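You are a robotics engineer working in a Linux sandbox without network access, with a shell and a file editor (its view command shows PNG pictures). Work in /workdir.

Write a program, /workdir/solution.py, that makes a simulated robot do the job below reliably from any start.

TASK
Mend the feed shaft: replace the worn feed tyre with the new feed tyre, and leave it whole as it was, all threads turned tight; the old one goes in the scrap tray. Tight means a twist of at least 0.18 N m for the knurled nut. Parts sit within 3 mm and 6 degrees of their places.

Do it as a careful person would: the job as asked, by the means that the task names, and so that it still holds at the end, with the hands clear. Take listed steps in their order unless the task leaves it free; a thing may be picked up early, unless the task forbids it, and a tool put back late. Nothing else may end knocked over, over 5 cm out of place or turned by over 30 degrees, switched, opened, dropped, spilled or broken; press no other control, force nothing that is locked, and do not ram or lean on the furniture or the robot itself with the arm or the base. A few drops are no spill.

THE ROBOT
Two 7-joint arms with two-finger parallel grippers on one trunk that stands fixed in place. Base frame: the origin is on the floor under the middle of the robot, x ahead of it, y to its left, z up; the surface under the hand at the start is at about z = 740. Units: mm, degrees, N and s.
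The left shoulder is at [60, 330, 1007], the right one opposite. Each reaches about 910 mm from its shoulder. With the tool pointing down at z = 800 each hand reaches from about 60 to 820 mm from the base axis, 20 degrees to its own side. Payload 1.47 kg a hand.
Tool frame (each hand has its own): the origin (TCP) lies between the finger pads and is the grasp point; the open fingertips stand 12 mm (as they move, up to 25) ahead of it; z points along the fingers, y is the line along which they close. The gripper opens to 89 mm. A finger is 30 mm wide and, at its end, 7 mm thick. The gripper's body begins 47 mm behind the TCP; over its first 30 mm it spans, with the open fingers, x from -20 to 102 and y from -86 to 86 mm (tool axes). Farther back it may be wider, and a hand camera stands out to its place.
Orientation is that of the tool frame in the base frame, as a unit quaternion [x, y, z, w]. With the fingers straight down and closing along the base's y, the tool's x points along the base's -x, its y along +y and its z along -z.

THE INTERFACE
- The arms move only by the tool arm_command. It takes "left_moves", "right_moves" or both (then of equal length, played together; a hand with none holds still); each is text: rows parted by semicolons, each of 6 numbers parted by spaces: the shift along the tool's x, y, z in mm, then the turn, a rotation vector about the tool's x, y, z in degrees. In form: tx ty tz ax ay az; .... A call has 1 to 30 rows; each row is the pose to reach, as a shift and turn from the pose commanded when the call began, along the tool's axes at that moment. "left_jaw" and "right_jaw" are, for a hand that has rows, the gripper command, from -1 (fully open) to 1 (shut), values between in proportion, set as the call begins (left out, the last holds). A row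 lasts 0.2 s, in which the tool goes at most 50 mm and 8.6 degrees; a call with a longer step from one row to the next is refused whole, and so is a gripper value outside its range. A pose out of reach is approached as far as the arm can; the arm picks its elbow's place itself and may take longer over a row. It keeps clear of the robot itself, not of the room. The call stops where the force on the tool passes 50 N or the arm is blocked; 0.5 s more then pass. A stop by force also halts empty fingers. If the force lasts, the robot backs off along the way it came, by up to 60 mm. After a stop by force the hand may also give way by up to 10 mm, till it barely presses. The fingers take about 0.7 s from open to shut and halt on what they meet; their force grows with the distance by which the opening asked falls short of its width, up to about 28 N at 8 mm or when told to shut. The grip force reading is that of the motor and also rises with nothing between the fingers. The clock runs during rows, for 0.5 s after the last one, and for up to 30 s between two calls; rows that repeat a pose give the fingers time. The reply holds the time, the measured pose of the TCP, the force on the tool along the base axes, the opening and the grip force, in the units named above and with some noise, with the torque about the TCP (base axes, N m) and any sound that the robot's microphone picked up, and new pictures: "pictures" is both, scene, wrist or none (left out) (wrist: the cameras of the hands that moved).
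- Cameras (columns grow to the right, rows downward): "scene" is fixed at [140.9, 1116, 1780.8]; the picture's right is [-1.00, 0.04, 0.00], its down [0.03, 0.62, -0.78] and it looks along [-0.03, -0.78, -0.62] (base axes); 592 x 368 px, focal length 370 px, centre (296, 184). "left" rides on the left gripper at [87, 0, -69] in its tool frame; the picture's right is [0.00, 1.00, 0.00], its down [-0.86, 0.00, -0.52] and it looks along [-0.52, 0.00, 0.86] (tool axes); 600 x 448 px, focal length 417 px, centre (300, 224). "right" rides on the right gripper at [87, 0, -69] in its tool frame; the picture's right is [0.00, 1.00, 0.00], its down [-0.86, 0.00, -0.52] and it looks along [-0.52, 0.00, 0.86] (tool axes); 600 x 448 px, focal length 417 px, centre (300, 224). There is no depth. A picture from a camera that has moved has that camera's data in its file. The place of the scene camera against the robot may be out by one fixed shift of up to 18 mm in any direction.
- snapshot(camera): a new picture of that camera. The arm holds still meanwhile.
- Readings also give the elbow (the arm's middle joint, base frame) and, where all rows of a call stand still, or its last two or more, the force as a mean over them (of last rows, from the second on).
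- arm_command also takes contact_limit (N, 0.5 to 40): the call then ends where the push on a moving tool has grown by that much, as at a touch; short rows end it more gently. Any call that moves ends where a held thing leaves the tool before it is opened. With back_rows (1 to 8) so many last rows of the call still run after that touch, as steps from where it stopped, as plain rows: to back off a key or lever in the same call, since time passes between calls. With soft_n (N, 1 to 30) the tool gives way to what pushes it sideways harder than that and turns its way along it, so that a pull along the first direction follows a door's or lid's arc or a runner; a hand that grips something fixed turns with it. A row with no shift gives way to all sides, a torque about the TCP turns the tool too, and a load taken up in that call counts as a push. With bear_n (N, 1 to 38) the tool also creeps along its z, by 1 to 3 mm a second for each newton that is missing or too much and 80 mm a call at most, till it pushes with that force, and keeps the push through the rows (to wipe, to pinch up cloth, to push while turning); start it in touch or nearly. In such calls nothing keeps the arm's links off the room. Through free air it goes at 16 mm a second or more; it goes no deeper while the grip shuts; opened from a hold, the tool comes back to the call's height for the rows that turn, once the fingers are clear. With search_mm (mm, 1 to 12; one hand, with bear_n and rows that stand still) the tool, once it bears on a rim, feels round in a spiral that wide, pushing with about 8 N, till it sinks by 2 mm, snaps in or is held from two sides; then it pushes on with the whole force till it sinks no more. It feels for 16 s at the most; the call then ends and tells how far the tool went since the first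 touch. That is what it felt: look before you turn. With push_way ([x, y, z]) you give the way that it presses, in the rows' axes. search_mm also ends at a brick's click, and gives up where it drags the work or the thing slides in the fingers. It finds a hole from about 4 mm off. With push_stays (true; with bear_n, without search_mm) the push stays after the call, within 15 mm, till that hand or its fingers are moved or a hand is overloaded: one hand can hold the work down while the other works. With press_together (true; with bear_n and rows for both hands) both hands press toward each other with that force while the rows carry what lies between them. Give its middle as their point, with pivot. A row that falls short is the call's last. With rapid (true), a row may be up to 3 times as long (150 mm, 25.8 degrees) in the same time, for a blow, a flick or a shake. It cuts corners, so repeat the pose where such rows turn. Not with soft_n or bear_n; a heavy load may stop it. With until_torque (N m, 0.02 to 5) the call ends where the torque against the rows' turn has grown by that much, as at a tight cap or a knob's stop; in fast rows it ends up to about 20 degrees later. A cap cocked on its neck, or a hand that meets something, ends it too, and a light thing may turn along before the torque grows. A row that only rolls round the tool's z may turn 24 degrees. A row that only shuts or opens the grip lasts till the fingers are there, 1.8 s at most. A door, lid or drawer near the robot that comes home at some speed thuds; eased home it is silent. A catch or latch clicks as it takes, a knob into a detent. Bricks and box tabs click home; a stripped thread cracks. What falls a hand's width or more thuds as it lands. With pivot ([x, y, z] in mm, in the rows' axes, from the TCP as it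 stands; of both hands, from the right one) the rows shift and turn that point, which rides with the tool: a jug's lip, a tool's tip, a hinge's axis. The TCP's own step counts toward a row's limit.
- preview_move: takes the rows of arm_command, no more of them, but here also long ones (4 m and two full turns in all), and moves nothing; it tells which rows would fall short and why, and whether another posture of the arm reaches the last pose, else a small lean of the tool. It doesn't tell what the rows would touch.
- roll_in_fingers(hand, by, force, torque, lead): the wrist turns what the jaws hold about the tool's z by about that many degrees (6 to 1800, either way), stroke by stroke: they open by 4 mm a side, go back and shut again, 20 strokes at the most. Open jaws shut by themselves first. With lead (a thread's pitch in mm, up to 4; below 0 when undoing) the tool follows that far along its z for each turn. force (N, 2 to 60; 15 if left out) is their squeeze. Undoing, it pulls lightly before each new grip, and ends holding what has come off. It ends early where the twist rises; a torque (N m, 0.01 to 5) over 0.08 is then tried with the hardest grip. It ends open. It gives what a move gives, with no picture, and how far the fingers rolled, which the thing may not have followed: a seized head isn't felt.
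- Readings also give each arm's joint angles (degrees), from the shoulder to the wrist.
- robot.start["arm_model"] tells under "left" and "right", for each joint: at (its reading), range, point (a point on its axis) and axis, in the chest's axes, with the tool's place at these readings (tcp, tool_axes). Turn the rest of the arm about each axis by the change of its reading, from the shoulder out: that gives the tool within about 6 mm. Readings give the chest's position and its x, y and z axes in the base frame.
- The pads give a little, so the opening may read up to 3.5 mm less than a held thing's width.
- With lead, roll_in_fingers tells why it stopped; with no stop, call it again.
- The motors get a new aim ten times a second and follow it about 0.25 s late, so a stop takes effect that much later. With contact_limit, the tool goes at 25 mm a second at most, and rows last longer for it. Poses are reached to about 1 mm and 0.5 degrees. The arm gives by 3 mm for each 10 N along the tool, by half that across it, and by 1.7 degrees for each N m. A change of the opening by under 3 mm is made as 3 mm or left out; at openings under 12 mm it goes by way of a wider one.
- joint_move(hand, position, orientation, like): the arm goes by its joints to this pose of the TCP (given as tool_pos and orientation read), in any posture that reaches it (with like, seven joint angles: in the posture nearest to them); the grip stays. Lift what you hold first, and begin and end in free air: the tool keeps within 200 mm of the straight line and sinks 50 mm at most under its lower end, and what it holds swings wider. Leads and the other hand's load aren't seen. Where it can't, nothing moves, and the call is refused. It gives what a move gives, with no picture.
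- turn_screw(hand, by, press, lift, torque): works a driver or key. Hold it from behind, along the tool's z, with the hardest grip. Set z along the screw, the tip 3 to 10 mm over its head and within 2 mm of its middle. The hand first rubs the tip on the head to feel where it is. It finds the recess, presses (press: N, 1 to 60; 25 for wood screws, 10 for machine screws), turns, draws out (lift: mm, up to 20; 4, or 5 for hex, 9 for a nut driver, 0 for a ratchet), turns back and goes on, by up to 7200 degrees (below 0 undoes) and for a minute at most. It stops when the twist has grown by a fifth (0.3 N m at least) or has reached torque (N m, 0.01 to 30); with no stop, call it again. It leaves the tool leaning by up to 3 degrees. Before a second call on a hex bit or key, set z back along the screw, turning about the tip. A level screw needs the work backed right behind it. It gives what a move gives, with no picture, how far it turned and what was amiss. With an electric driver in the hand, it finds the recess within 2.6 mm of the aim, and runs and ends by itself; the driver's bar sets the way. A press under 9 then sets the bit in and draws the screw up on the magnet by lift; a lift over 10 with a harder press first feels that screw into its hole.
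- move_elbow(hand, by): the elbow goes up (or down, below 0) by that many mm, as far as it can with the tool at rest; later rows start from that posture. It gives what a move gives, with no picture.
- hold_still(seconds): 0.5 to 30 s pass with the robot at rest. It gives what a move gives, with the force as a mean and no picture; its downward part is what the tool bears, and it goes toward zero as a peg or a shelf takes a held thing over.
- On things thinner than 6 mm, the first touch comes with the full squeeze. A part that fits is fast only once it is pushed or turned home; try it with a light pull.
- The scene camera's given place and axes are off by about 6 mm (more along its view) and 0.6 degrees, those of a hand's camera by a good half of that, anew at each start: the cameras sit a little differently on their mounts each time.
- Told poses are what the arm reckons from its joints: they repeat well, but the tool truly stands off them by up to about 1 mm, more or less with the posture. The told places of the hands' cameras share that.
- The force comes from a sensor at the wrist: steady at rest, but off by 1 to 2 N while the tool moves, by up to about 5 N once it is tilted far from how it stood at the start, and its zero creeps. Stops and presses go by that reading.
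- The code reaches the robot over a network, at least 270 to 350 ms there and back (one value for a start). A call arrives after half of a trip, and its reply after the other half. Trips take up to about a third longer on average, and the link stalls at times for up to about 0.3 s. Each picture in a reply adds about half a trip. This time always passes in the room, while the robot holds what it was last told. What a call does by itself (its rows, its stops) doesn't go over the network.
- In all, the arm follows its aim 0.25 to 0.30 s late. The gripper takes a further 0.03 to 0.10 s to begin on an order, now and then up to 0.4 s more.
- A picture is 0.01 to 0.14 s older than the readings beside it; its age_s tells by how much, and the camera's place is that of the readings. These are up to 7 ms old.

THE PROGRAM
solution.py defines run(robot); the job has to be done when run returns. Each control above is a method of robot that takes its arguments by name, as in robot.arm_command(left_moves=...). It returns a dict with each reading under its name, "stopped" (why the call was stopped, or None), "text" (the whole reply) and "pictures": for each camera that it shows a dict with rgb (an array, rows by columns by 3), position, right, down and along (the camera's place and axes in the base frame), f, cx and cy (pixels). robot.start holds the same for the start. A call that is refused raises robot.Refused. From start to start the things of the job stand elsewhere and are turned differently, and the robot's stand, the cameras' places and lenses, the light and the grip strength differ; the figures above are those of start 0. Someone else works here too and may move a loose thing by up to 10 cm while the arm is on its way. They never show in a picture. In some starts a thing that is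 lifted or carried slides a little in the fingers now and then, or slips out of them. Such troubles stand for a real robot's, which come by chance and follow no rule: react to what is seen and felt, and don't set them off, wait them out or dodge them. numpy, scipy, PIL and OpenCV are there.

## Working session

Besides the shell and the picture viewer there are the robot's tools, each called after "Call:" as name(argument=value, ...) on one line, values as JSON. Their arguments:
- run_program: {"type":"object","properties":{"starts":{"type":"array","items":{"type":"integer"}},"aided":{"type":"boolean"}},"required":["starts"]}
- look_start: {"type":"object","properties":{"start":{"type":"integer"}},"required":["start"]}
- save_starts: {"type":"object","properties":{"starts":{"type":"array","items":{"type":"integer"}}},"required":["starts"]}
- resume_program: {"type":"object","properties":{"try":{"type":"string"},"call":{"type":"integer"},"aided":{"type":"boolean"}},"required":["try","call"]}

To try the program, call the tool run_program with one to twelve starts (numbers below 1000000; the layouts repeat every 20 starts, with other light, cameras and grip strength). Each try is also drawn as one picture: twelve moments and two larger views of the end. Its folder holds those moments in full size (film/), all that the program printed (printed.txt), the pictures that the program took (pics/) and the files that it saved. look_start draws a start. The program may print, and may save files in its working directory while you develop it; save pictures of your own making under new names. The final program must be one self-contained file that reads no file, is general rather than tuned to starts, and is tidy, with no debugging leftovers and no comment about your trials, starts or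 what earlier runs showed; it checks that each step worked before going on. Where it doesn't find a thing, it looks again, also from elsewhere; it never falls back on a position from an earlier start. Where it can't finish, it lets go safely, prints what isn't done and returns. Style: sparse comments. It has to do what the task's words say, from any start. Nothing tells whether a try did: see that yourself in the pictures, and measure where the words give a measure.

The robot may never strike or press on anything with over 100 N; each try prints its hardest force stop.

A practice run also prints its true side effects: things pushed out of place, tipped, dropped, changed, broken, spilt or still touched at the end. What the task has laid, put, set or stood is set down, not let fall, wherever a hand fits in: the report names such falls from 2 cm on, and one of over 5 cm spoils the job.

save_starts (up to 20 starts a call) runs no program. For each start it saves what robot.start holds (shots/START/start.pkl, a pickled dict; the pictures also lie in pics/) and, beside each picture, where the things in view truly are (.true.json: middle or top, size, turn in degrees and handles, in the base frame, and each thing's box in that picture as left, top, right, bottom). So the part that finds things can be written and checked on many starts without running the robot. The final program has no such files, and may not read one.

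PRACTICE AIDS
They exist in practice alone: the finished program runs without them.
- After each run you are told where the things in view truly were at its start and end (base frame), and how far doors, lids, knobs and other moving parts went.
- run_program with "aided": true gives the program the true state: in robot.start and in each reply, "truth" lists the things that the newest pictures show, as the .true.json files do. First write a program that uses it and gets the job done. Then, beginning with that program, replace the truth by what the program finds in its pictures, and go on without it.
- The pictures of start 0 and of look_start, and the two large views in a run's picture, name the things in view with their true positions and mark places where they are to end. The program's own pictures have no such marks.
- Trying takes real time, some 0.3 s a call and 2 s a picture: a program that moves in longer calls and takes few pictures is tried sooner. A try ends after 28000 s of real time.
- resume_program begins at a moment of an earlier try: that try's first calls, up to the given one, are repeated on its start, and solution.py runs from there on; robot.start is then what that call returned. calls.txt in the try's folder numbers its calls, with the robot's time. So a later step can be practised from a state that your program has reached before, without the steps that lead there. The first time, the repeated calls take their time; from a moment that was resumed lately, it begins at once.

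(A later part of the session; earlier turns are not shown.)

```bash
cd /workdir && cat src/a_vision.py
```

```text
"""Mends the feed shaft: strips it down to the worn tyre, fits the new one and builds it up again."""
from functools import cached_property
from itertools import chain
from typing import NamedTuple

import cv2
import numpy as np

UP = np.array([0.0, 0.0, 1.0])
TABLE = 740.0
SHAFT_TOP = TABLE + 147.0
CRUISE = SHAFT_TOP + 55.0       # TCP height at which the fingers pass over the shaft
SUPPORTS = (0.0, 8.0, 22.0)     # table, parts board, holder plate
PITCH = 1.25
THREAD = 7.5
TIGHT = 0.27

# Hue, saturation and value ranges, with the table as white.
COLOURS = {
    "orange": ((9, 30), (0.6, 1.0), (0.2, 9.0)),
    "brass": ((30, 58), (0.55, 1.0), (0.15, 9.0)),
    "blue": ((212, 245), (0.42, 1.0), (0.1, 9.0)),
    "green": ((115, 172), (0.22, 1.0), (0.08, 9.0)),
    "brown": ((8, 42), (0.2, 0.58), (0.1, 0.72)),
    "red": ((-14, 9), (0.42, 1.0), (0.2, 9.0)),
    "slate": ((195, 230), (0.13, 0.38), (0.3, 0.95)),
    "table": ((-60, 300), (0.0, 0.085), (0.6, 1.4)),
}


def note(*words):
    pass


class Setback(Exception):
    """A step went wrong and may be tried again."""


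class GiveUp(Exception):
    """The job can't be finished."""


def unit(v):
    return v / np.maximum(np.linalg.norm(v, axis=-1, keepdims=True), 1e-9)


def turn(degrees):
    return cv2.Rodrigues(np.radians(np.asarray(degrees, float)))[0]


def turn_of(matrix):
    return np.degrees(cv2.Rodrigues(matrix)[0].ravel())


def wrap(degrees):
    return (degrees + 180.0) % 360.0 - 180.0


def bearing(v):
    return np.degrees(np.arctan2(v[1], v[0]))


def apart(a, b):
    return np.hypot(a[0] - b[0], a[1] - b[1])


def grid(*axes):
    return np.stack(np.meshgrid(*axes, indexing="ij"), -1).reshape(-1, len(axes))


def span(half, step):
    return np.arange(-half, half + step / 2, step)


def finger_reach(width):
    """How far the fingertips stand ahead of the TCP at this opening."""
    return np.sqrt(55.0 ** 2 - (width / 2 - 8.9) ** 2) - 29.8


def finger_boxes(width):
    """The finger on the tool's +y side, as boxes in the tool frame."""
    tip, y = finger_reach(width), width / 2
    return [np.array(box) for box in (([-15, y, -47], [15, y + 7, tip]),
                                      ([-15, y, -47], [15, y + 13, tip - 18]),
                                      ([-20, y, -77], [20, y + 41, tip - 50]))]


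def behind_box(points, eye, low, high):
    way = eye - points + 1e-9
    a, b = (low - points) / way, (high - points) / way
    return np.maximum(np.minimum(a, b).max(1), 0) < np.minimum(np.maximum(a, b).min(1), 1)


def behind_cylinder(points, eye, radius, bottom, top):
    way = eye - points + 1e-9
    a, b = (bottom - points[:, 2]) / way[:, 2], (top - points[:, 2]) / way[:, 2]
    first, last = np.maximum(np.minimum(a, b), 0), np.minimum(np.maximum(a, b), 1)
    nearest = np.clip(-(points * way)[:, :2].sum(1) / (way[:, :2] ** 2).sum(1), first, last)
    return (first < last) & (np.linalg.norm((points + nearest[:, None] * way)[:, :2], axis=1) < radius)


class Frame(NamedTuple):
    """A place and an orientation."""
    p: np.ndarray
    R: np.ndarray = np.eye(3)

    def out(self, points):
        return points @ self.R.T + self.p

    def into(self, points):
        return (points - self.p) @ self.R

    def carry(self, other):
        return Frame(self.out(other.p), self.R @ other.R)

    def holds(self, other):
        return Frame(self.into(other.p), self.R.T @ other.R)

    @property
    def lean(self):
        return np.degrees(np.arccos(np.clip(self.R[2, 2], -1, 1)))


class Body:
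    """Coaxial cylinders (radius, bottom, top), further circles (radius, z) and a block under them.

    Covers are cylinders that only hide things.
    """

    def __init__(self, solids=(), circles=(), block=None, covers=()):
        self.solids, self.circles, self.block, self.covers = list(solids), list(circles), block, list(covers)

    def shows(self, points, eye):
        seen = np.ones(len(points), bool)
        for radius, bottom, top in self.solids + self.covers:
            seen &= ~behind_cylinder(points, eye, radius - 0.15, bottom + 0.15, top - 0.15)
        if self.block:
            x, y, z = self.block
            seen &= ~behind_box(points, eye, np.array([-x, -y, 0]) + 0.1, np.array([x, y, z]) - 0.1)
        return seen

    def outline(self, view, pose):
        """Points on the edges that the camera sees, and the edges' directions."""
        eye = pose.into(view.eye.p)
        points, ways, lines = [], [], []
        for radius, z in self.circles + [(r, z) for r, *ends in self.solids for z in ends]:
            a = np.linspace(0, 2 * np.pi, int(28 + 1.5 * radius), endpoint=False)
            points.append(np.c_[radius * np.cos(a), radius * np.sin(a), np.full_like(a, z)])
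            ways.append(np.c_[-np.sin(a), np.cos(a), np.zeros_like(a)])
        for radius, bottom, top in self.solids:
            for side in (1, -1):
                a = np.arctan2(eye[1], eye[0]) + side * np.arccos(min(1, radius / (np.hypot(*eye[:2]) + 1e-6)))
                rim = radius * np.array([np.cos(a), np.sin(a), 0])
                lines.append((rim + bottom * UP, rim + top * UP, 2.5))
        if self.block:
            corners = np.array([[1, 1, 1], [-1, 1, 1], [-1, -1, 1], [1, -1, 1]]) * self.block
            lines += [(corners[i], corners[i - 1], 3.0) for i in range(4)]
        for a, b, step in lines:
            n = int(np.linalg.norm(b - a) / step) + 1
            points.append(a + np.outer((np.arange(n) + 0.5) / n, b - a))
            ways.append(np.tile(unit(b - a), (n, 1)))
        points, ways = np.vstack(points), np.vstack(ways)
        seen = self.shows(points, eye) & view.sees(pose.out(points))
        return pose.out(points[seen]), ways[seen] @ pose.R.T


class Part(Body):
    """A ring of the stack, about its middle. seat is that middle's height on the shaft."""

    def __init__(self, name, colour, radius, height, seat, width, bore=4.45, hub=0.0, collar=None, spare=2.0):
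        top = height / 2
        solids = [(radius, -top, top)]
        if collar:
            solids = [(collar[0], -top, collar[1] - top), (radius, collar[1] - top, top)]
        super().__init__(solids, [(r, z) for r in (bore, hub) if r for z in (-top, top)])
        self.name, self.colour, self.radius, self.height = name, colour, radius, height
        self.seat, self.width, self.collar = TABLE + seat, width, collar
        self.face = (max(bore, hub) + radius) / 2
        # Tyres sit deeper than the fingers are long, so the hand leans to let the shaft pass its body.
        self.tilt = 30.0 if hub else 0.0
        self.spare = spare

    def depth(self, R):
        """How far the lowest point lies under the middle."""
        return max(r * np.hypot(R[0, 2], R[1, 2]) - z * R[2, 2] for r, *ends in self.solids for z in ends)

    def coloured(self, view, pose):
        """The share of its visible surface that has its colour."""
        a = np.linspace(0, 2 * np.pi, 24, endpoint=False)
        _, bottom, top = self.solids[-1]
        rings = [(self.face, top), (self.face, bottom), (self.radius, bottom + 3), (self.radius, top - 3)]
        points = np.vstack([np.c_[r * np.cos(a), r * np.sin(a), np.full_like(a, z)] for r, z in rings])
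        points = pose.out(points[self.shows(points, pose.into(view.eye.p))])
        points = points[view.sees(points)]
        return view.sample(view.mask(self.colour), view.project(points)[None]).mean() if len(points) else 0.0


NUT = Part("knurled nut", "steel", 15.0, 15.0, 139.5, 28.0, bore=4.3, collar=(7.5, 5.0))
BUSH = Part("brass bush", "brass", 11.0, 15.0, 124.5, 20.4)
DISC = Part("guide disc", "orange", 18.0, 13.0, 110.5, 33.4, spare=1.7)
SPACER = Part("long spacer", "blue", 9.0, 26.0, 91.0, 16.4, spare=6.0)
WORN = Part("worn feed tyre", "brown", 19.8, 24.0, 66.0, 38.0, hub=12.0, spare=2.5)
NEW = Part("new feed tyre", "green", 20.0, 24.0, 66.0, 38.8, hub=12.0, spare=2.5)
PLATE = (44.45, 54.6, 21.7)
TRAY = Body(block=(59.5, 59.5, 28.0))


def holder_body(stack, with_parts=False):
    """The holder about the middle of its foot. The parts on it have play, so they mostly just hide it."""
    parts = [(r, a + part.seat - TABLE, b + part.seat - TABLE) for part in stack for r, a, b in part.solids]
    fixed = [(23.0, 22.0, 40.0), (9.0, 40.0, 54.0)]
    if with_parts:
        return Body(parts, block=PLATE, covers=fixed)
    return Body([(4.0, 40.0, 145.0)], [(3.0, 147.0)], PLATE, fixed + parts)


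class View:
    """A hand camera's picture, with the camera's mount corrected."""

    def __init__(self, picture, tool, width, mount, white=None):
        self.tool, self.width, self.f = tool, width, picture["f"]
        self.centre = np.array([picture["cx"], picture["cy"]]) - 0.5
        u, _, vt = np.linalg.svd(np.array([picture[k] for k in ("right", "down", "along")], float).T)
        self.told = Frame(np.array(picture["position"], float), u @ vt)
        self.remount(mount)
        image = cv2.GaussianBlur(picture["rgb"].astype(np.float32), (0, 0), 0.7)
        pixels = image[::4, ::4].reshape(-1, 3)
        bright = pixels.max(1)
        plain = (pixels.min(1) > 0.75 * bright) & (bright > np.percentile(bright, 40))
        table = np.median(pixels[plain] if plain.any() else pixels, 0)
        self.white = table / table.mean() if white is None else white
        self.image = (image / (self.white * table.mean())).astype(np.float32)
        self.masks = {}

    def remount(self, mount):
        self.eye = self.told.carry(Frame(mount[:3], turn(mount[3:])))

    def project(self, points):
        q = self.eye.into(points)
        return self.centre + self.f * q[..., :2] / np.maximum(q[..., 2:], 1)

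    def at_height(self, pixels, z):
        flat = (np.asarray(pixels, float) - self.centre) / self.f
        way = np.concatenate([flat, np.ones_like(flat[..., :1])], -1) @ self.eye.R.T
        return self.eye.p + way * (z - self.eye.p[2]) / np.minimum(way[..., 2:], -1e-6)

    @staticmethod
    def sample(image, pixels):
        pixels = pixels.astype(np.float32)
        return cv2.remap(image, pixels[..., 0], pixels[..., 1], cv2.INTER_LINEAR, borderMode=cv2.BORDER_REPLICATE)

    def sees(self, points, margin=1.2):
        """Which points lie in the picture and not behind a finger."""
        pixels = self.project(points)
        seen = ((pixels > 4) & (pixels < np.array(self.image.shape[1::-1]) - 5)).all(1)
        points, eye = self.tool.into(points), self.tool.into(self.eye.p)
        for side in ([1, 1, 1], [1, -1, 1]):
            for low, high in finger_boxes(self.width):
                seen &= ~behind_box(points * side, eye * side, low - margin, high + margin)
        return seen

    def normals(self, points, ways):
        pixels = self.project(points)
        along = unit(self.project(points + 0.2 * ways) - pixels)
        return pixels, along[:, ::-1] * [1, -1]

    @cached_property
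    def tensor(self):
        gx, gy = (cv2.Sobel(self.image, cv2.CV_32F, *d, scale=0.125) for d in ((1, 0), (0, 1)))
        return cv2.GaussianBlur(np.dstack([(a * b).sum(2) for a, b in ((gx, gx), (gx, gy), (gy, gy))]), (0, 0), 0.8)

    @cached_property
    def hsv(self):
        hsv = cv2.cvtColor(cv2.GaussianBlur(self.image, (0, 0), 0.8), cv2.COLOR_RGB2HSV)
        hsv[..., 0] = (hsv[..., 0] + 60) % 360 - 60
        return hsv

    def mask(self, colour):
        if colour not in self.masks:
            if colour == "steel":
                found = self.steel()
            else:
                low, high = np.array(COLOURS[colour]).T
                found = ((self.hsv >= low) & (self.hsv <= high)).all(2)
            self.masks[colour] = found.astype(np.float32)
        return self.masks[colour]

    def steel(self):
        """Grey that is bluer than the table around it, or clearly lighter or darker."""
        small = np.clip(self.image[::4, ::4] * 150, 0, 255).astype(np.uint8)
        around = cv2.resize(cv2.medianBlur(small, 41), self.image.shape[1::-1]) / 150.0 + 0.01
        ratio = cv2.GaussianBlur(self.image, (0, 0), 1.5) / around
        level = ratio.mean(2)
        odd = (ratio[..., 2] - ratio[..., 0] > 0.025 * level) | (abs(level - 1) > 0.25)
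        return odd & (self.hsv[..., 1] < 0.16) & (self.hsv[..., 2] > 0.2)

    def blobs(self, colour, z):
        """Patches of a colour, as their outlines and areas on the level z."""
        mask = cv2.morphologyEx(self.mask(colour).astype(np.uint8), cv2.MORPH_CLOSE, np.ones((3, 3), np.uint8))
        mask = cv2.morphologyEx(mask, cv2.MORPH_OPEN, np.ones((3, 3), np.uint8))
        for contour in cv2.findContours(mask, cv2.RETR_EXTERNAL, cv2.CHAIN_APPROX_SIMPLE)[0]:
            hull = self.at_height(cv2.convexHull(contour)[:, 0], z)[:, :2].astype(np.float32)
            if len(hull) > 2 and 100 < hull[:, 0].mean() < 1000 and abs(hull[:, 1].mean()) < 800:
                yield hull, cv2.contourArea(hull)


def edge_match(body, view, pose, shifts=np.zeros((1, 3))):
    """How well the picture's edges follow the body's outline, 0 to 1, for each shift of the pose."""
    points, ways = body.outline(view, pose)
    if len(points) < 25:
        return np.zeros(len(shifts))
    nx, ny = view.normals(points, ways)[1].T
    xx, xy, yy = np.moveaxis(view.sample(view.tensor, view.project(points + shifts[:, None])), -1, 0)
    across = np.maximum(nx * nx * xx + 2 * nx * ny * xy + ny * ny * yy, 0)
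    along = np.maximum(xx + yy - across, 0)
    return np.tanh(np.maximum(np.sqrt(across) - 2 * np.sqrt(along), 0) / 0.025).mean(1)


def best_match(body, view, poses, shifts):
    """The best shift of each pose, best first, as (match, pose)."""
    found = []
    for pose in poses:
        match = edge_match(body, view, pose, shifts)
        found.append((match.max(), Frame(pose.p + shifts[match.argmax()], pose.R)))
    return sorted(found, key=lambda item: -item[0])


def nearest_edges(view, points, ways, window):
    """For each point the offset to the picture's edge along its normal, that normal and a weight."""
    pixels, normals = view.normals(points, ways)
    steps = span(np.ceil(window) + 1, 0.5)
    line = pixels[:, None] + steps[:, None] * normals[:, None]
    profile = sum(view.sample(view.image, line + k * normals[:, None, ::-1] * [1, -1]) for k in (-1, 0, 1)) / 3
    slope = np.linalg.norm(profile[:, 2:] - profile[:, :-2], axis=2)
    before, here, after, steps = slope[:, :-2], slope[:, 1:-1], slope[:, 2:], steps[2:-2]
    merit = (here > before) * (here >= after) * np.sqrt(here) * np.exp(-0.5 * (steps / (0.6 * window)) ** 2)
    at = np.arange(len(points)), merit.argmax(1)
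    fine = 0.25 * (before[at] - after[at]) / np.minimum(before[at] - 2 * here[at] + after[at], -1e-9)
    weights = np.clip((here[at] - 0.015) / 0.06, 0, 1) * (merit[at] > 0)
    return steps[at[1]] + np.clip(fine, -0.5, 0.5), normals, weights


def refine(body, views, pose, slack, axes=np.eye(3), windows=(4, 3, 2, 2), mount=None):
    """Fits a pose to the edges. slack: how far it may shift along and turn about the axes.

    A given mount of the camera is fitted along with it, in place.
    """
    slack = np.r_[slack, (4, 4, 8, 0.6, 0.6, 0.6) if mount is not None else np.zeros(6)] + 1e-6
    moved = np.r_[np.zeros(6), mount if mount is not None else np.zeros(6)]
    for window in windows:
        rows, offsets, weights = [], [], []
        for view in views:
            points, ways = body.outline(view, pose)
            if len(points) < 12:
                continue
            offset, normals, weight = nearest_edges(view, points, ways, window)
            q = view.eye.into(points)
            slope = np.c_[normals, -(normals * q[:, :2]).sum(1) / q[:, 2]] * (view.f / q[:, 2:])
            pull = slope @ view.eye.R.T
            rows.append(np.c_[pull @ axes, np.radians(np.cross(points - pose.p, pull)) @ axes,
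                              -slope, -np.radians(np.cross(q, slope))])
            offsets.append(offset)
            weights.append(weight)
        if not rows:
            break
        rows, offsets, weights = np.vstack(rows), np.concatenate(offsets), np.concatenate(weights)
        step = np.zeros(12)
        for scale in window * np.array([2, 0.6, 0.4, 0.3, 0.25, 0.25]):
            w = weights / (1 + ((rows @ step - offsets) / scale) ** 2) / window ** 2
            step = np.linalg.solve(rows.T * w @ rows + np.diag(slack ** -2), rows.T * w @ offsets - moved / slack ** 2)
        moved += step
        pose = Frame(pose.p + axes @ step[:3], turn(axes @ step[3:6]) @ pose.R)
        if mount is not None:
            mount[:] = moved[6:]
            for view in views:
                view.remount(mount)
    return pose


def find_block(body, view, colour, plausible=lambda pose: True):
    """Finds the holder's plate or the tray by colour and size."""
    x, y, z = body.block
    found = []
    for hull, area in view.blobs(colour, TABLE + z):
        if 0.55 < area / (4 * x * y) < 1.8:
            middle, _, angle = cv2.minAreaRect(hull)
            poses = [Frame(np.array([*middle, TABLE]), turn(UP * (angle + quarter + off)))
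                     for quarter in (0, 90) for off in span(9, 3)]
            pose = best_match(body, view, poses, grid(span(20, 2), span(20, 2), [0]))[0][1]
            pose = refine(body, [view], pose, (5, 5, 4, 0, 0, 5))
            if plausible(pose):
                found.append((edge_match(body, view, pose)[0], Frame(np.array([*pose.p[:2], TABLE]), pose.R)))
    match, pose = max(found, key=lambda item: item[0], default=(0, None))
    return pose if match > 0.55 else None


def likeness(part, view, pose):
    return edge_match(part, view, pose)[0] * min(1.0, 0.3 + 1.2 * part.coloured(view, pose))


def fit_loose(part, views, pose):
    """Refines a loose part's pose; one that stands or lies on the table is fitted as just that."""
    pose = refine(part, views, pose, (5, 5, 5, 12, 12, 12), windows=(4, 3, 3, 2, 2))
    axis = pose.R[:, 2] if part.collar or pose.lean < 90 else -pose.R[:, 2]
    lean = np.degrees(np.arccos(np.clip(axis[2], -1, 1)))
    square = abs(lean - 90 * round(lean / 90)) < 8
    R = turn(UP * bearing(axis)) @ turn([0, 90 * round(lean / 90) if square else lean, 0])
    if not square:
        return Frame(pose.p, R)
    rest = TABLE + part.depth(R)
    # A single picture tells the height only by the part's size.
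    doubt = 3.0 + (len(views) == 1) * np.sum((pose.p - views[0].eye.p) ** 2) / (2 * views[0].f * part.radius)
    if abs(pose.p[2] - rest) > doubt:
        return refine(part, views, Frame(pose.p, R), (3, 3, 3, 0, 0, 5), windows=(2, 2))
    pose = Frame(views[-1].at_height(views[-1].project(pose.p), rest), R)
    return refine(part, views, pose, (3, 3, 0, 0, 0, 5), windows=(2, 2))


def part_at(part, view, pixel):
    """Tries the ways in which the part may rest where this pixel looks."""
    leans = [(0, 0)] + [(22, a) for a in range(0, 360, 60)]
    leans += [(90, a) for a in range(0, 360 if part.collar else 180, 15)] + [(180, 0)] * bool(part.collar)
    poses = []
    for lean, heading in leans:
        R = turn(UP * heading) @ turn([0, lean, 0])
        poses += [Frame(view.at_height(pixel, TABLE + z + part.depth(R)), R) for z in SUPPORTS]
    best = best_match(part, view, poses, grid(span(9, 1.5), span(9, 1.5), [0]))[:6]
    poses = [fit_loose(part, [view], pose) for _, pose in best]
    return max(((likeness(part, view, pose), pose) for pose in poses), key=lambda item: item[0])


def find_part(part, view, expected=None):
    """The pose of a loose part in this picture, or None."""
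    if expected is not None:
        pose = fit_loose(part, [view], best_match(part, view, [expected], grid(span(8, 1), span(8, 1), [0]))[0][1])
        if likeness(part, view, pose) > (0.5 if part is NUT else 0.62):
            return pose
    found, z = [], TABLE + part.height / 2
    for hull, area in view.blobs(part.colour, z):
        if 0.4 < area / (np.pi * part.radius ** 2) < 6:
            found.append(part_at(part, view, view.project(np.array([*cv2.minAreaRect(hull)[0], z]))))
    score, pose = max(found, key=lambda item: item[0], default=(0, None))
    return pose if score > 0.45 else None


def find_in_hand(part, view, grip):
    """Where the part now sits in the tool frame, given where it last sat, and how sure that is."""
    axes, pose = view.tool.R, view.tool.carry(grip)
    poses = [Frame(pose.p, turn(axes[:, 1] * a) @ pose.R) for a in span(24, 6)]
    shifts = grid(span(12, 0.75), [0], span(12, 0.75)) @ axes.T
    starts = [pose] + [start for _, start in best_match(part, view, poses, shifts)[:3]]
    fits = [refine(part, [view], start, (4, 0.5, 4, 0.5, 8, 0), axes, (4, 3, 3, 2, 2, 2)) for start in starts]
    scores = [edge_match(part, view, fit)[0] for fit in fits]
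    best = 0 if scores[0] > max(scores) - 0.03 else int(np.argmax(scores))
    return view.tool.holds(fits[best]), scores[best]


def gap_on_shaft(part, view, holder):
    """How far over its seat the part sits on the shaft; None if it isn't seen there."""
    body, play = part, 0.0
    if part is not NUT:
        body, play = Body(part.solids, part.circles[2:], covers=[(4.2, -part.height, SHAFT_TOP - part.seat)]), 0.15
    seat = Frame(np.array([*holder.p[:2], part.seat]))
    pose = best_match(body, view, [seat], grid([0], [0], np.arange(-2, 17, 0.5)))[0][1]
    pose = refine(body, [view], pose, (play, play, 2, 0, 0, 0), windows=(3, 2, 2))
    match, coloured = edge_match(body, view, pose)[0], part.coloured(view, pose)
    note("gap", part.name, pose.p[2] - part.seat, match, coloured)
    return pose.p[2] - part.seat if match > 0.42 and (part is NUT or coloured > 0.35) else None
```

```bash
cd /workdir && cat src/b_arm.py && cat build.sh harness.py solution.py
```

```text
class Aim(NamedTuple):
    """A pose of the TCP. At yaw 0 the camera faces the robot; a positive tilt dips the camera."""
    p: np.ndarray
    yaw: float
    tilt: float = 0.0

    @property
    def R(self):
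        return turn(UP * self.yaw) @ turn([0, -self.tilt, 0]) @ np.diag([-1.0, 1.0, -1.0])

    @property
    def frame(self):
        return Frame(self.p, self.R)

    def shifted(self, by):
        return self._replace(p=self.p + by)

    def at_height(self, z):
        return self._replace(p=np.array([*self.p[:2], z]))


def aim_for(point, in_tool, yaw, tilt=0.0):
    """The aim that brings a point of the tool frame to a point of the room."""
    aim = Aim(np.asarray(point, float), yaw, tilt)
    return aim.shifted(-aim.R @ in_tool)


def hand_hull(width):
    """Points on the outside of the hand, in the tool frame."""
    boxes = [box * side for box in finger_boxes(width) for side in ([1, 1, 1], [1, -1, 1])]
    boxes += [([-20, -45, -100], [102, 45, -47]), ([-45, -50, -170], [45, 50, -90])]
    return np.vstack([grid(*(np.linspace(a, b, int(abs(b - a) / 8) + 2) for a, b in zip(*box))) for box in boxes])


class Arm:
    def __init__(self, robot, side):
        self.robot, self.side = robot, side
        self.sign = 1 if side == "left" else -1
        self.shoulder = np.array([60.0, 330.0 * self.sign])
        self.mount, self.white, self.calibrated = np.zeros(6), None, False
        self.held = self.grip = self.grip_bias = None
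        self.read(robot.start)
        self.resync()
        self.first_view = self.view(robot.start["pictures"][side])
        self.white = self.first_view.white

    def read(self, reply):
        x, y, z, w = reply[self.side + "_orientation"]
        half = np.array([x, y, z])
        R = turn(unit(half) * 2 * np.degrees(np.arctan2(np.linalg.norm(half), w)))
        self.tool = Frame(np.array(reply[self.side + "_tool_pos"], float), R)
        self.force = np.array(reply[self.side + "_wrist_force"], float)
        self.width = reply[self.side + "_grip_width"]
        self.wrist = reply[self.side + "_joint angles"][6]
        note(self.side, reply)
        return reply

    def resync(self):
        """Takes the measured pose for the commanded one. The yaw counts whole turns, as the wrist does."""
        R = self.tool.R
        yaw = bearing([R[1, 1], -R[0, 1]])
        tilt = np.degrees(np.arctan2(-R[2, 0], -R[2, 2]))
        near = self.azimuth(self.tool.p) + self.sign * (180 + self.wrist)
        self.aim = Aim(self.tool.p, near + wrap(yaw - near), tilt)
        self.commanded = self.tool

    def azimuth(self, point):
        return bearing(point[:2] - self.shoulder)

    def yaw_at(self, point, yaw=None):
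        """The given yaw as the wrist can have it there; by default an easy one."""
        middle = self.azimuth(point) + 180 * self.sign
        return middle - 140 * self.sign if yaw is None else middle + wrap(yaw - middle)

    def over(self, point, z=CRUISE, reach=660.0):
        """An upright aim over the point, or as near to that as the arm gets."""
        way = np.asarray(point[:2]) - self.shoulder
        xy = self.shoulder + unit(way) * np.clip(np.linalg.norm(way), 260.0, reach)
        return Aim(np.array([*xy, z]), self.yaw_at(xy))

    def steps(self, path, step, swing):
        aims, a = [], self.aim
        for b in path:
            angle = np.hypot(b.yaw - a.yaw, b.tilt - a.tilt)
            n = int(max(np.linalg.norm(b.p - a.p) / step, angle / swing) + 0.999) or 1
            aims += [Aim(*(u + (v - u) * k / n for u, v in zip(a, b))) for k in range(1, n + 1)]
            a = b
        return aims

    def rows(self, rows):
        return {self.side + "_moves": "; ".join(" ".join(f"{v:.3f}" for v in row) for row in rows)}

    def rows_to(self, aims):
        return self.rows([np.r_[self.commanded.into(a.p), turn_of(self.commanded.R.T @ a.R)] for a in aims])

    def reaches(self, *path):
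        try:
            reply = self.robot.preview_move(**self.rows_to(self.steps(path, 400.0, 45.0)))
        except self.robot.Refused:
            return False
        return "fall short" not in reply["text"]

    def command(self, rows, width=None, **options):
        if width is not None:
            options[self.side + "_jaw"] = float(np.clip(1 - width / 44.4, -1, 1))
        return self.read(self.robot.arm_command(**rows, **options))

    def check_grip(self):
        if self.held and abs(self.width - self.held.width) > 3.5:
            part, self.held = self.held, None
            self.resync()
            raise Setback(f"the {part.name} slipped out of the fingers")

    def move(self, *path, step=32.0, width=None, touch=None):
        """Goes through the aims. With touch (N) it ends at a contact, and tells whether it did."""
        aims = self.steps(path, step, 7.5)
        options = {"contact_limit": touch} if touch else {}
        while aims:
            n = max(k for k in range(1, 31) if k <= len(aims) and
                    all(abs(a.yaw - self.aim.yaw) + abs(a.tilt - self.aim.tilt) < 165 for a in aims[:k]))
            chunk, aims = aims[:n], aims[n:]
            reply = self.command(self.rows_to(chunk), width, **options)
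            self.check_grip()
            if touch and "as much as was asked" in (reply["stopped"] or ""):
                way = unit(chunk[-1].p - self.aim.p)
                self.aim = chunk[-1]._replace(p=self.aim.p + way * ((self.tool.p - self.aim.p) @ way))
                self.commanded = self.aim.frame
                return True
            self.arrive(chunk[-1], reply)
        return False

    def arrive(self, aim, reply):
        miss, twist = self.tool.p - aim.p, turn_of(self.tool.R @ aim.R.T)
        if reply["stopped"] or np.linalg.norm(miss) > 6 or np.linalg.norm(twist) > 4:
            self.resync()
            raise Setback(f"the {self.side} arm fell short of its aim: {reply['stopped'] or 'out of reach'}")
        # Rows are relative, so a lasting miss in free air is an error in the reckoned command.
        share = 0.35 * (np.linalg.norm(self.force) < 3)
        self.aim, self.commanded = aim, Frame(aim.p + share * miss, turn(share * twist) @ aim.R)

    def jaw(self, width):
        self.command(self.rows([np.zeros(6)]), width)

    def release(self, extra=14.0):
        part, self.held = self.held, None
        self.jaw(part.width + extra)

    def roll(self, degrees, rise, width, swing=23.0, **options):
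        """Sets the jaws, then turns about the upright tool (to the left above 0). Tells whether the twist stopped it."""
        n = int(abs(degrees) / swing) + 1
        rows = [np.array([0, 0, -rise, 0, 0, -degrees]) * k / n for k in range(n + 1)]
        reply = self.command(self.rows(rows), width, **options)
        if reply["stopped"]:
            self.resync()
            return True
        self.arrive(Aim(self.aim.p + rise * UP, self.aim.yaw + degrees), reply)
        return False

    def view(self, picture):
        return View(picture, self.tool, self.width, self.mount, self.white)

    def look(self):
        return self.view(self.robot.snapshot(camera=self.side)["pictures"][self.side])

    def park(self):
        rest = np.array([250.0, 520.0 * self.sign, 1080.0])
        if np.linalg.norm(self.aim.p - rest) > 10:
            self.move(self.aim.at_height(max(self.aim.p[2], CRUISE)), Aim(rest, self.yaw_at(rest)), step=45.0)
#!/bin/bash
# build.sh: joins the sources and points solution.py at them through the harness
cd /workdir; mkdir -p builds; n=$(date +%d%H%M%S); cat src/a_vision.py src/b_arm.py src/c_job.py > builds/sol_$n.py; cp builds/sol_$n.py sol_cur.py
python3 -m pyflakes sol_cur.py 2>/dev/null; python3 -c "import sol_cur"
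{ echo "import sys; sys.path.insert(0,'/workdir'); import harness, numpy as np"; if [ -n "$1" ]; then cat $1; else echo "body=None"; fi; echo "def run(robot): harness.run(robot,'/workdir/builds/sol_$n.py',body)"; } > solution.py
# development wrapper: logs calls, pictures and (if aided) the truth
import sys,pickle,time,traceback,importlib.util,numpy as np
np.set_printoptions(suppress=True,linewidth=250,precision=2)
def load(path):
    sp=importlib.util.spec_from_file_location('sol',path); m=importlib.util.module_from_spec(sp); sp.loader.exec_module(m); return m
class Wrap:
    def __init__(s,r):
        s._r=r; s.start=r.start; s.Refused=r.Refused; s.log=[]; s.last=dict(r.start); s.n=0; s.job=None; s.states={}; s.T={}
    def __getattr__(s,name):
        def call(**kw):
            t=time.time(); out=getattr(s._r,name)(**kw); s.n+=1
            fr=[f.name for f in traceback.extract_stack()[:-1] if 'sol_' in f.filename and f.name not in('run','mend','attempt','command','<genexpr>')]
            tag='>'.join(fr[-3:])
            if name=='snapshot':
                h=kw['camera']; s.log.append(dict(n=s.n,tag=f'{s.n} '+'>'.join(fr[-3:-1]),hand=h,pic=out['pictures'][h],pos=s.last[h+'_tool_pos'],quat=s.last[h+'_orientation'],w=s.last[h+'_grip_width'],truth=out.get('truth'),mount=getattr(s.job,h).mount.copy(),white=getattr(s.job,h).white,holder=s.job.holder and tuple(s.job.holder),stack=[p.name for p in s.job.stack],held=getattr(s.job,h).held and (getattr(s.job,h).held.name,tuple(getattr(s.job,h).grip))))
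                ch=''
                for t_ in out.get('truth') or []:
                    if 'centre' in t_:
                        v=(t_['centre'],t_.get('tilt'),t_['yaw'] if 'holder' in t_['name'] else None)
                        if s.T.get(t_['name'])!=v and t_['name'] in s.T: ch+=f" [{t_['name']} {v[0]} tilt {v[1]} yaw {t_['yaw']}]"
                        s.T[t_['name']]=v
                print(f'{s.n:4d} look#{len(s.log)-1} {h} {tag}{ch}')
            elif name=='preview_move':
                if 'fall short' in out['text']: print(f'{s.n:4d} preview {out["text"][:130]}')
            else:
                s.last.update(out); h='left' if 'left_moves' in kw or kw.get('hand')=='left' else 'right'
                ex=' | '.join(l for l in out['text'].split('\n') if not l.startswith(('left_','right_','chest','t:','right joints','left joints')))
                if 'as much as was asked' in ex and 'force' in ex: ex='TOUCH '+ex[11:18]+(' heard' if 'heard' in ex else '')
                print(f"{s.n:4d} {out['t']:6.1f} ({time.time()-t:4.1f}) {h[0]} {tag} {out[h+'_tool_pos']} F{out[h+'_wrist_force']} Tz {out[h+'_wrist_torque'][2]} w{out[h+'_grip_width']} q7 {out[h+'_joint angles'][6]:.0f} {ex[:260]}")
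            return out
        return call
def make(robot,path):
    m=load(path); w=Wrap(robot)
    def note(*a):
        if len(a)==2 and isinstance(a[1],dict): return
        print('       *',*[np.round(x,2) if isinstance(x,(float,list,np.floating)) else x for x in a])
    m.note=note
    init=m.Job.__init__
    def init2(self,*a): w.job=self; init(self,*a)
    m.Job.__init__=init2
    return m,w
def run(robot,path,body=None):
    m,w=make(robot,path); t0=time.time()
    try: (body or (lambda m,w:m.run(w)))(m,w)
    except Exception: traceback.print_exc(file=sys.stdout)
    pickle.dump(w.log,open('log.pkl','wb')); print('real %.0f s, sim %.0f s'%(time.time()-t0,w.last['t']))
import sys; sys.path.insert(0,'/workdir'); import harness, numpy as np
body=None
def run(robot): harness.run(robot,'/workdir/builds/sol_01144325.py',body)
```

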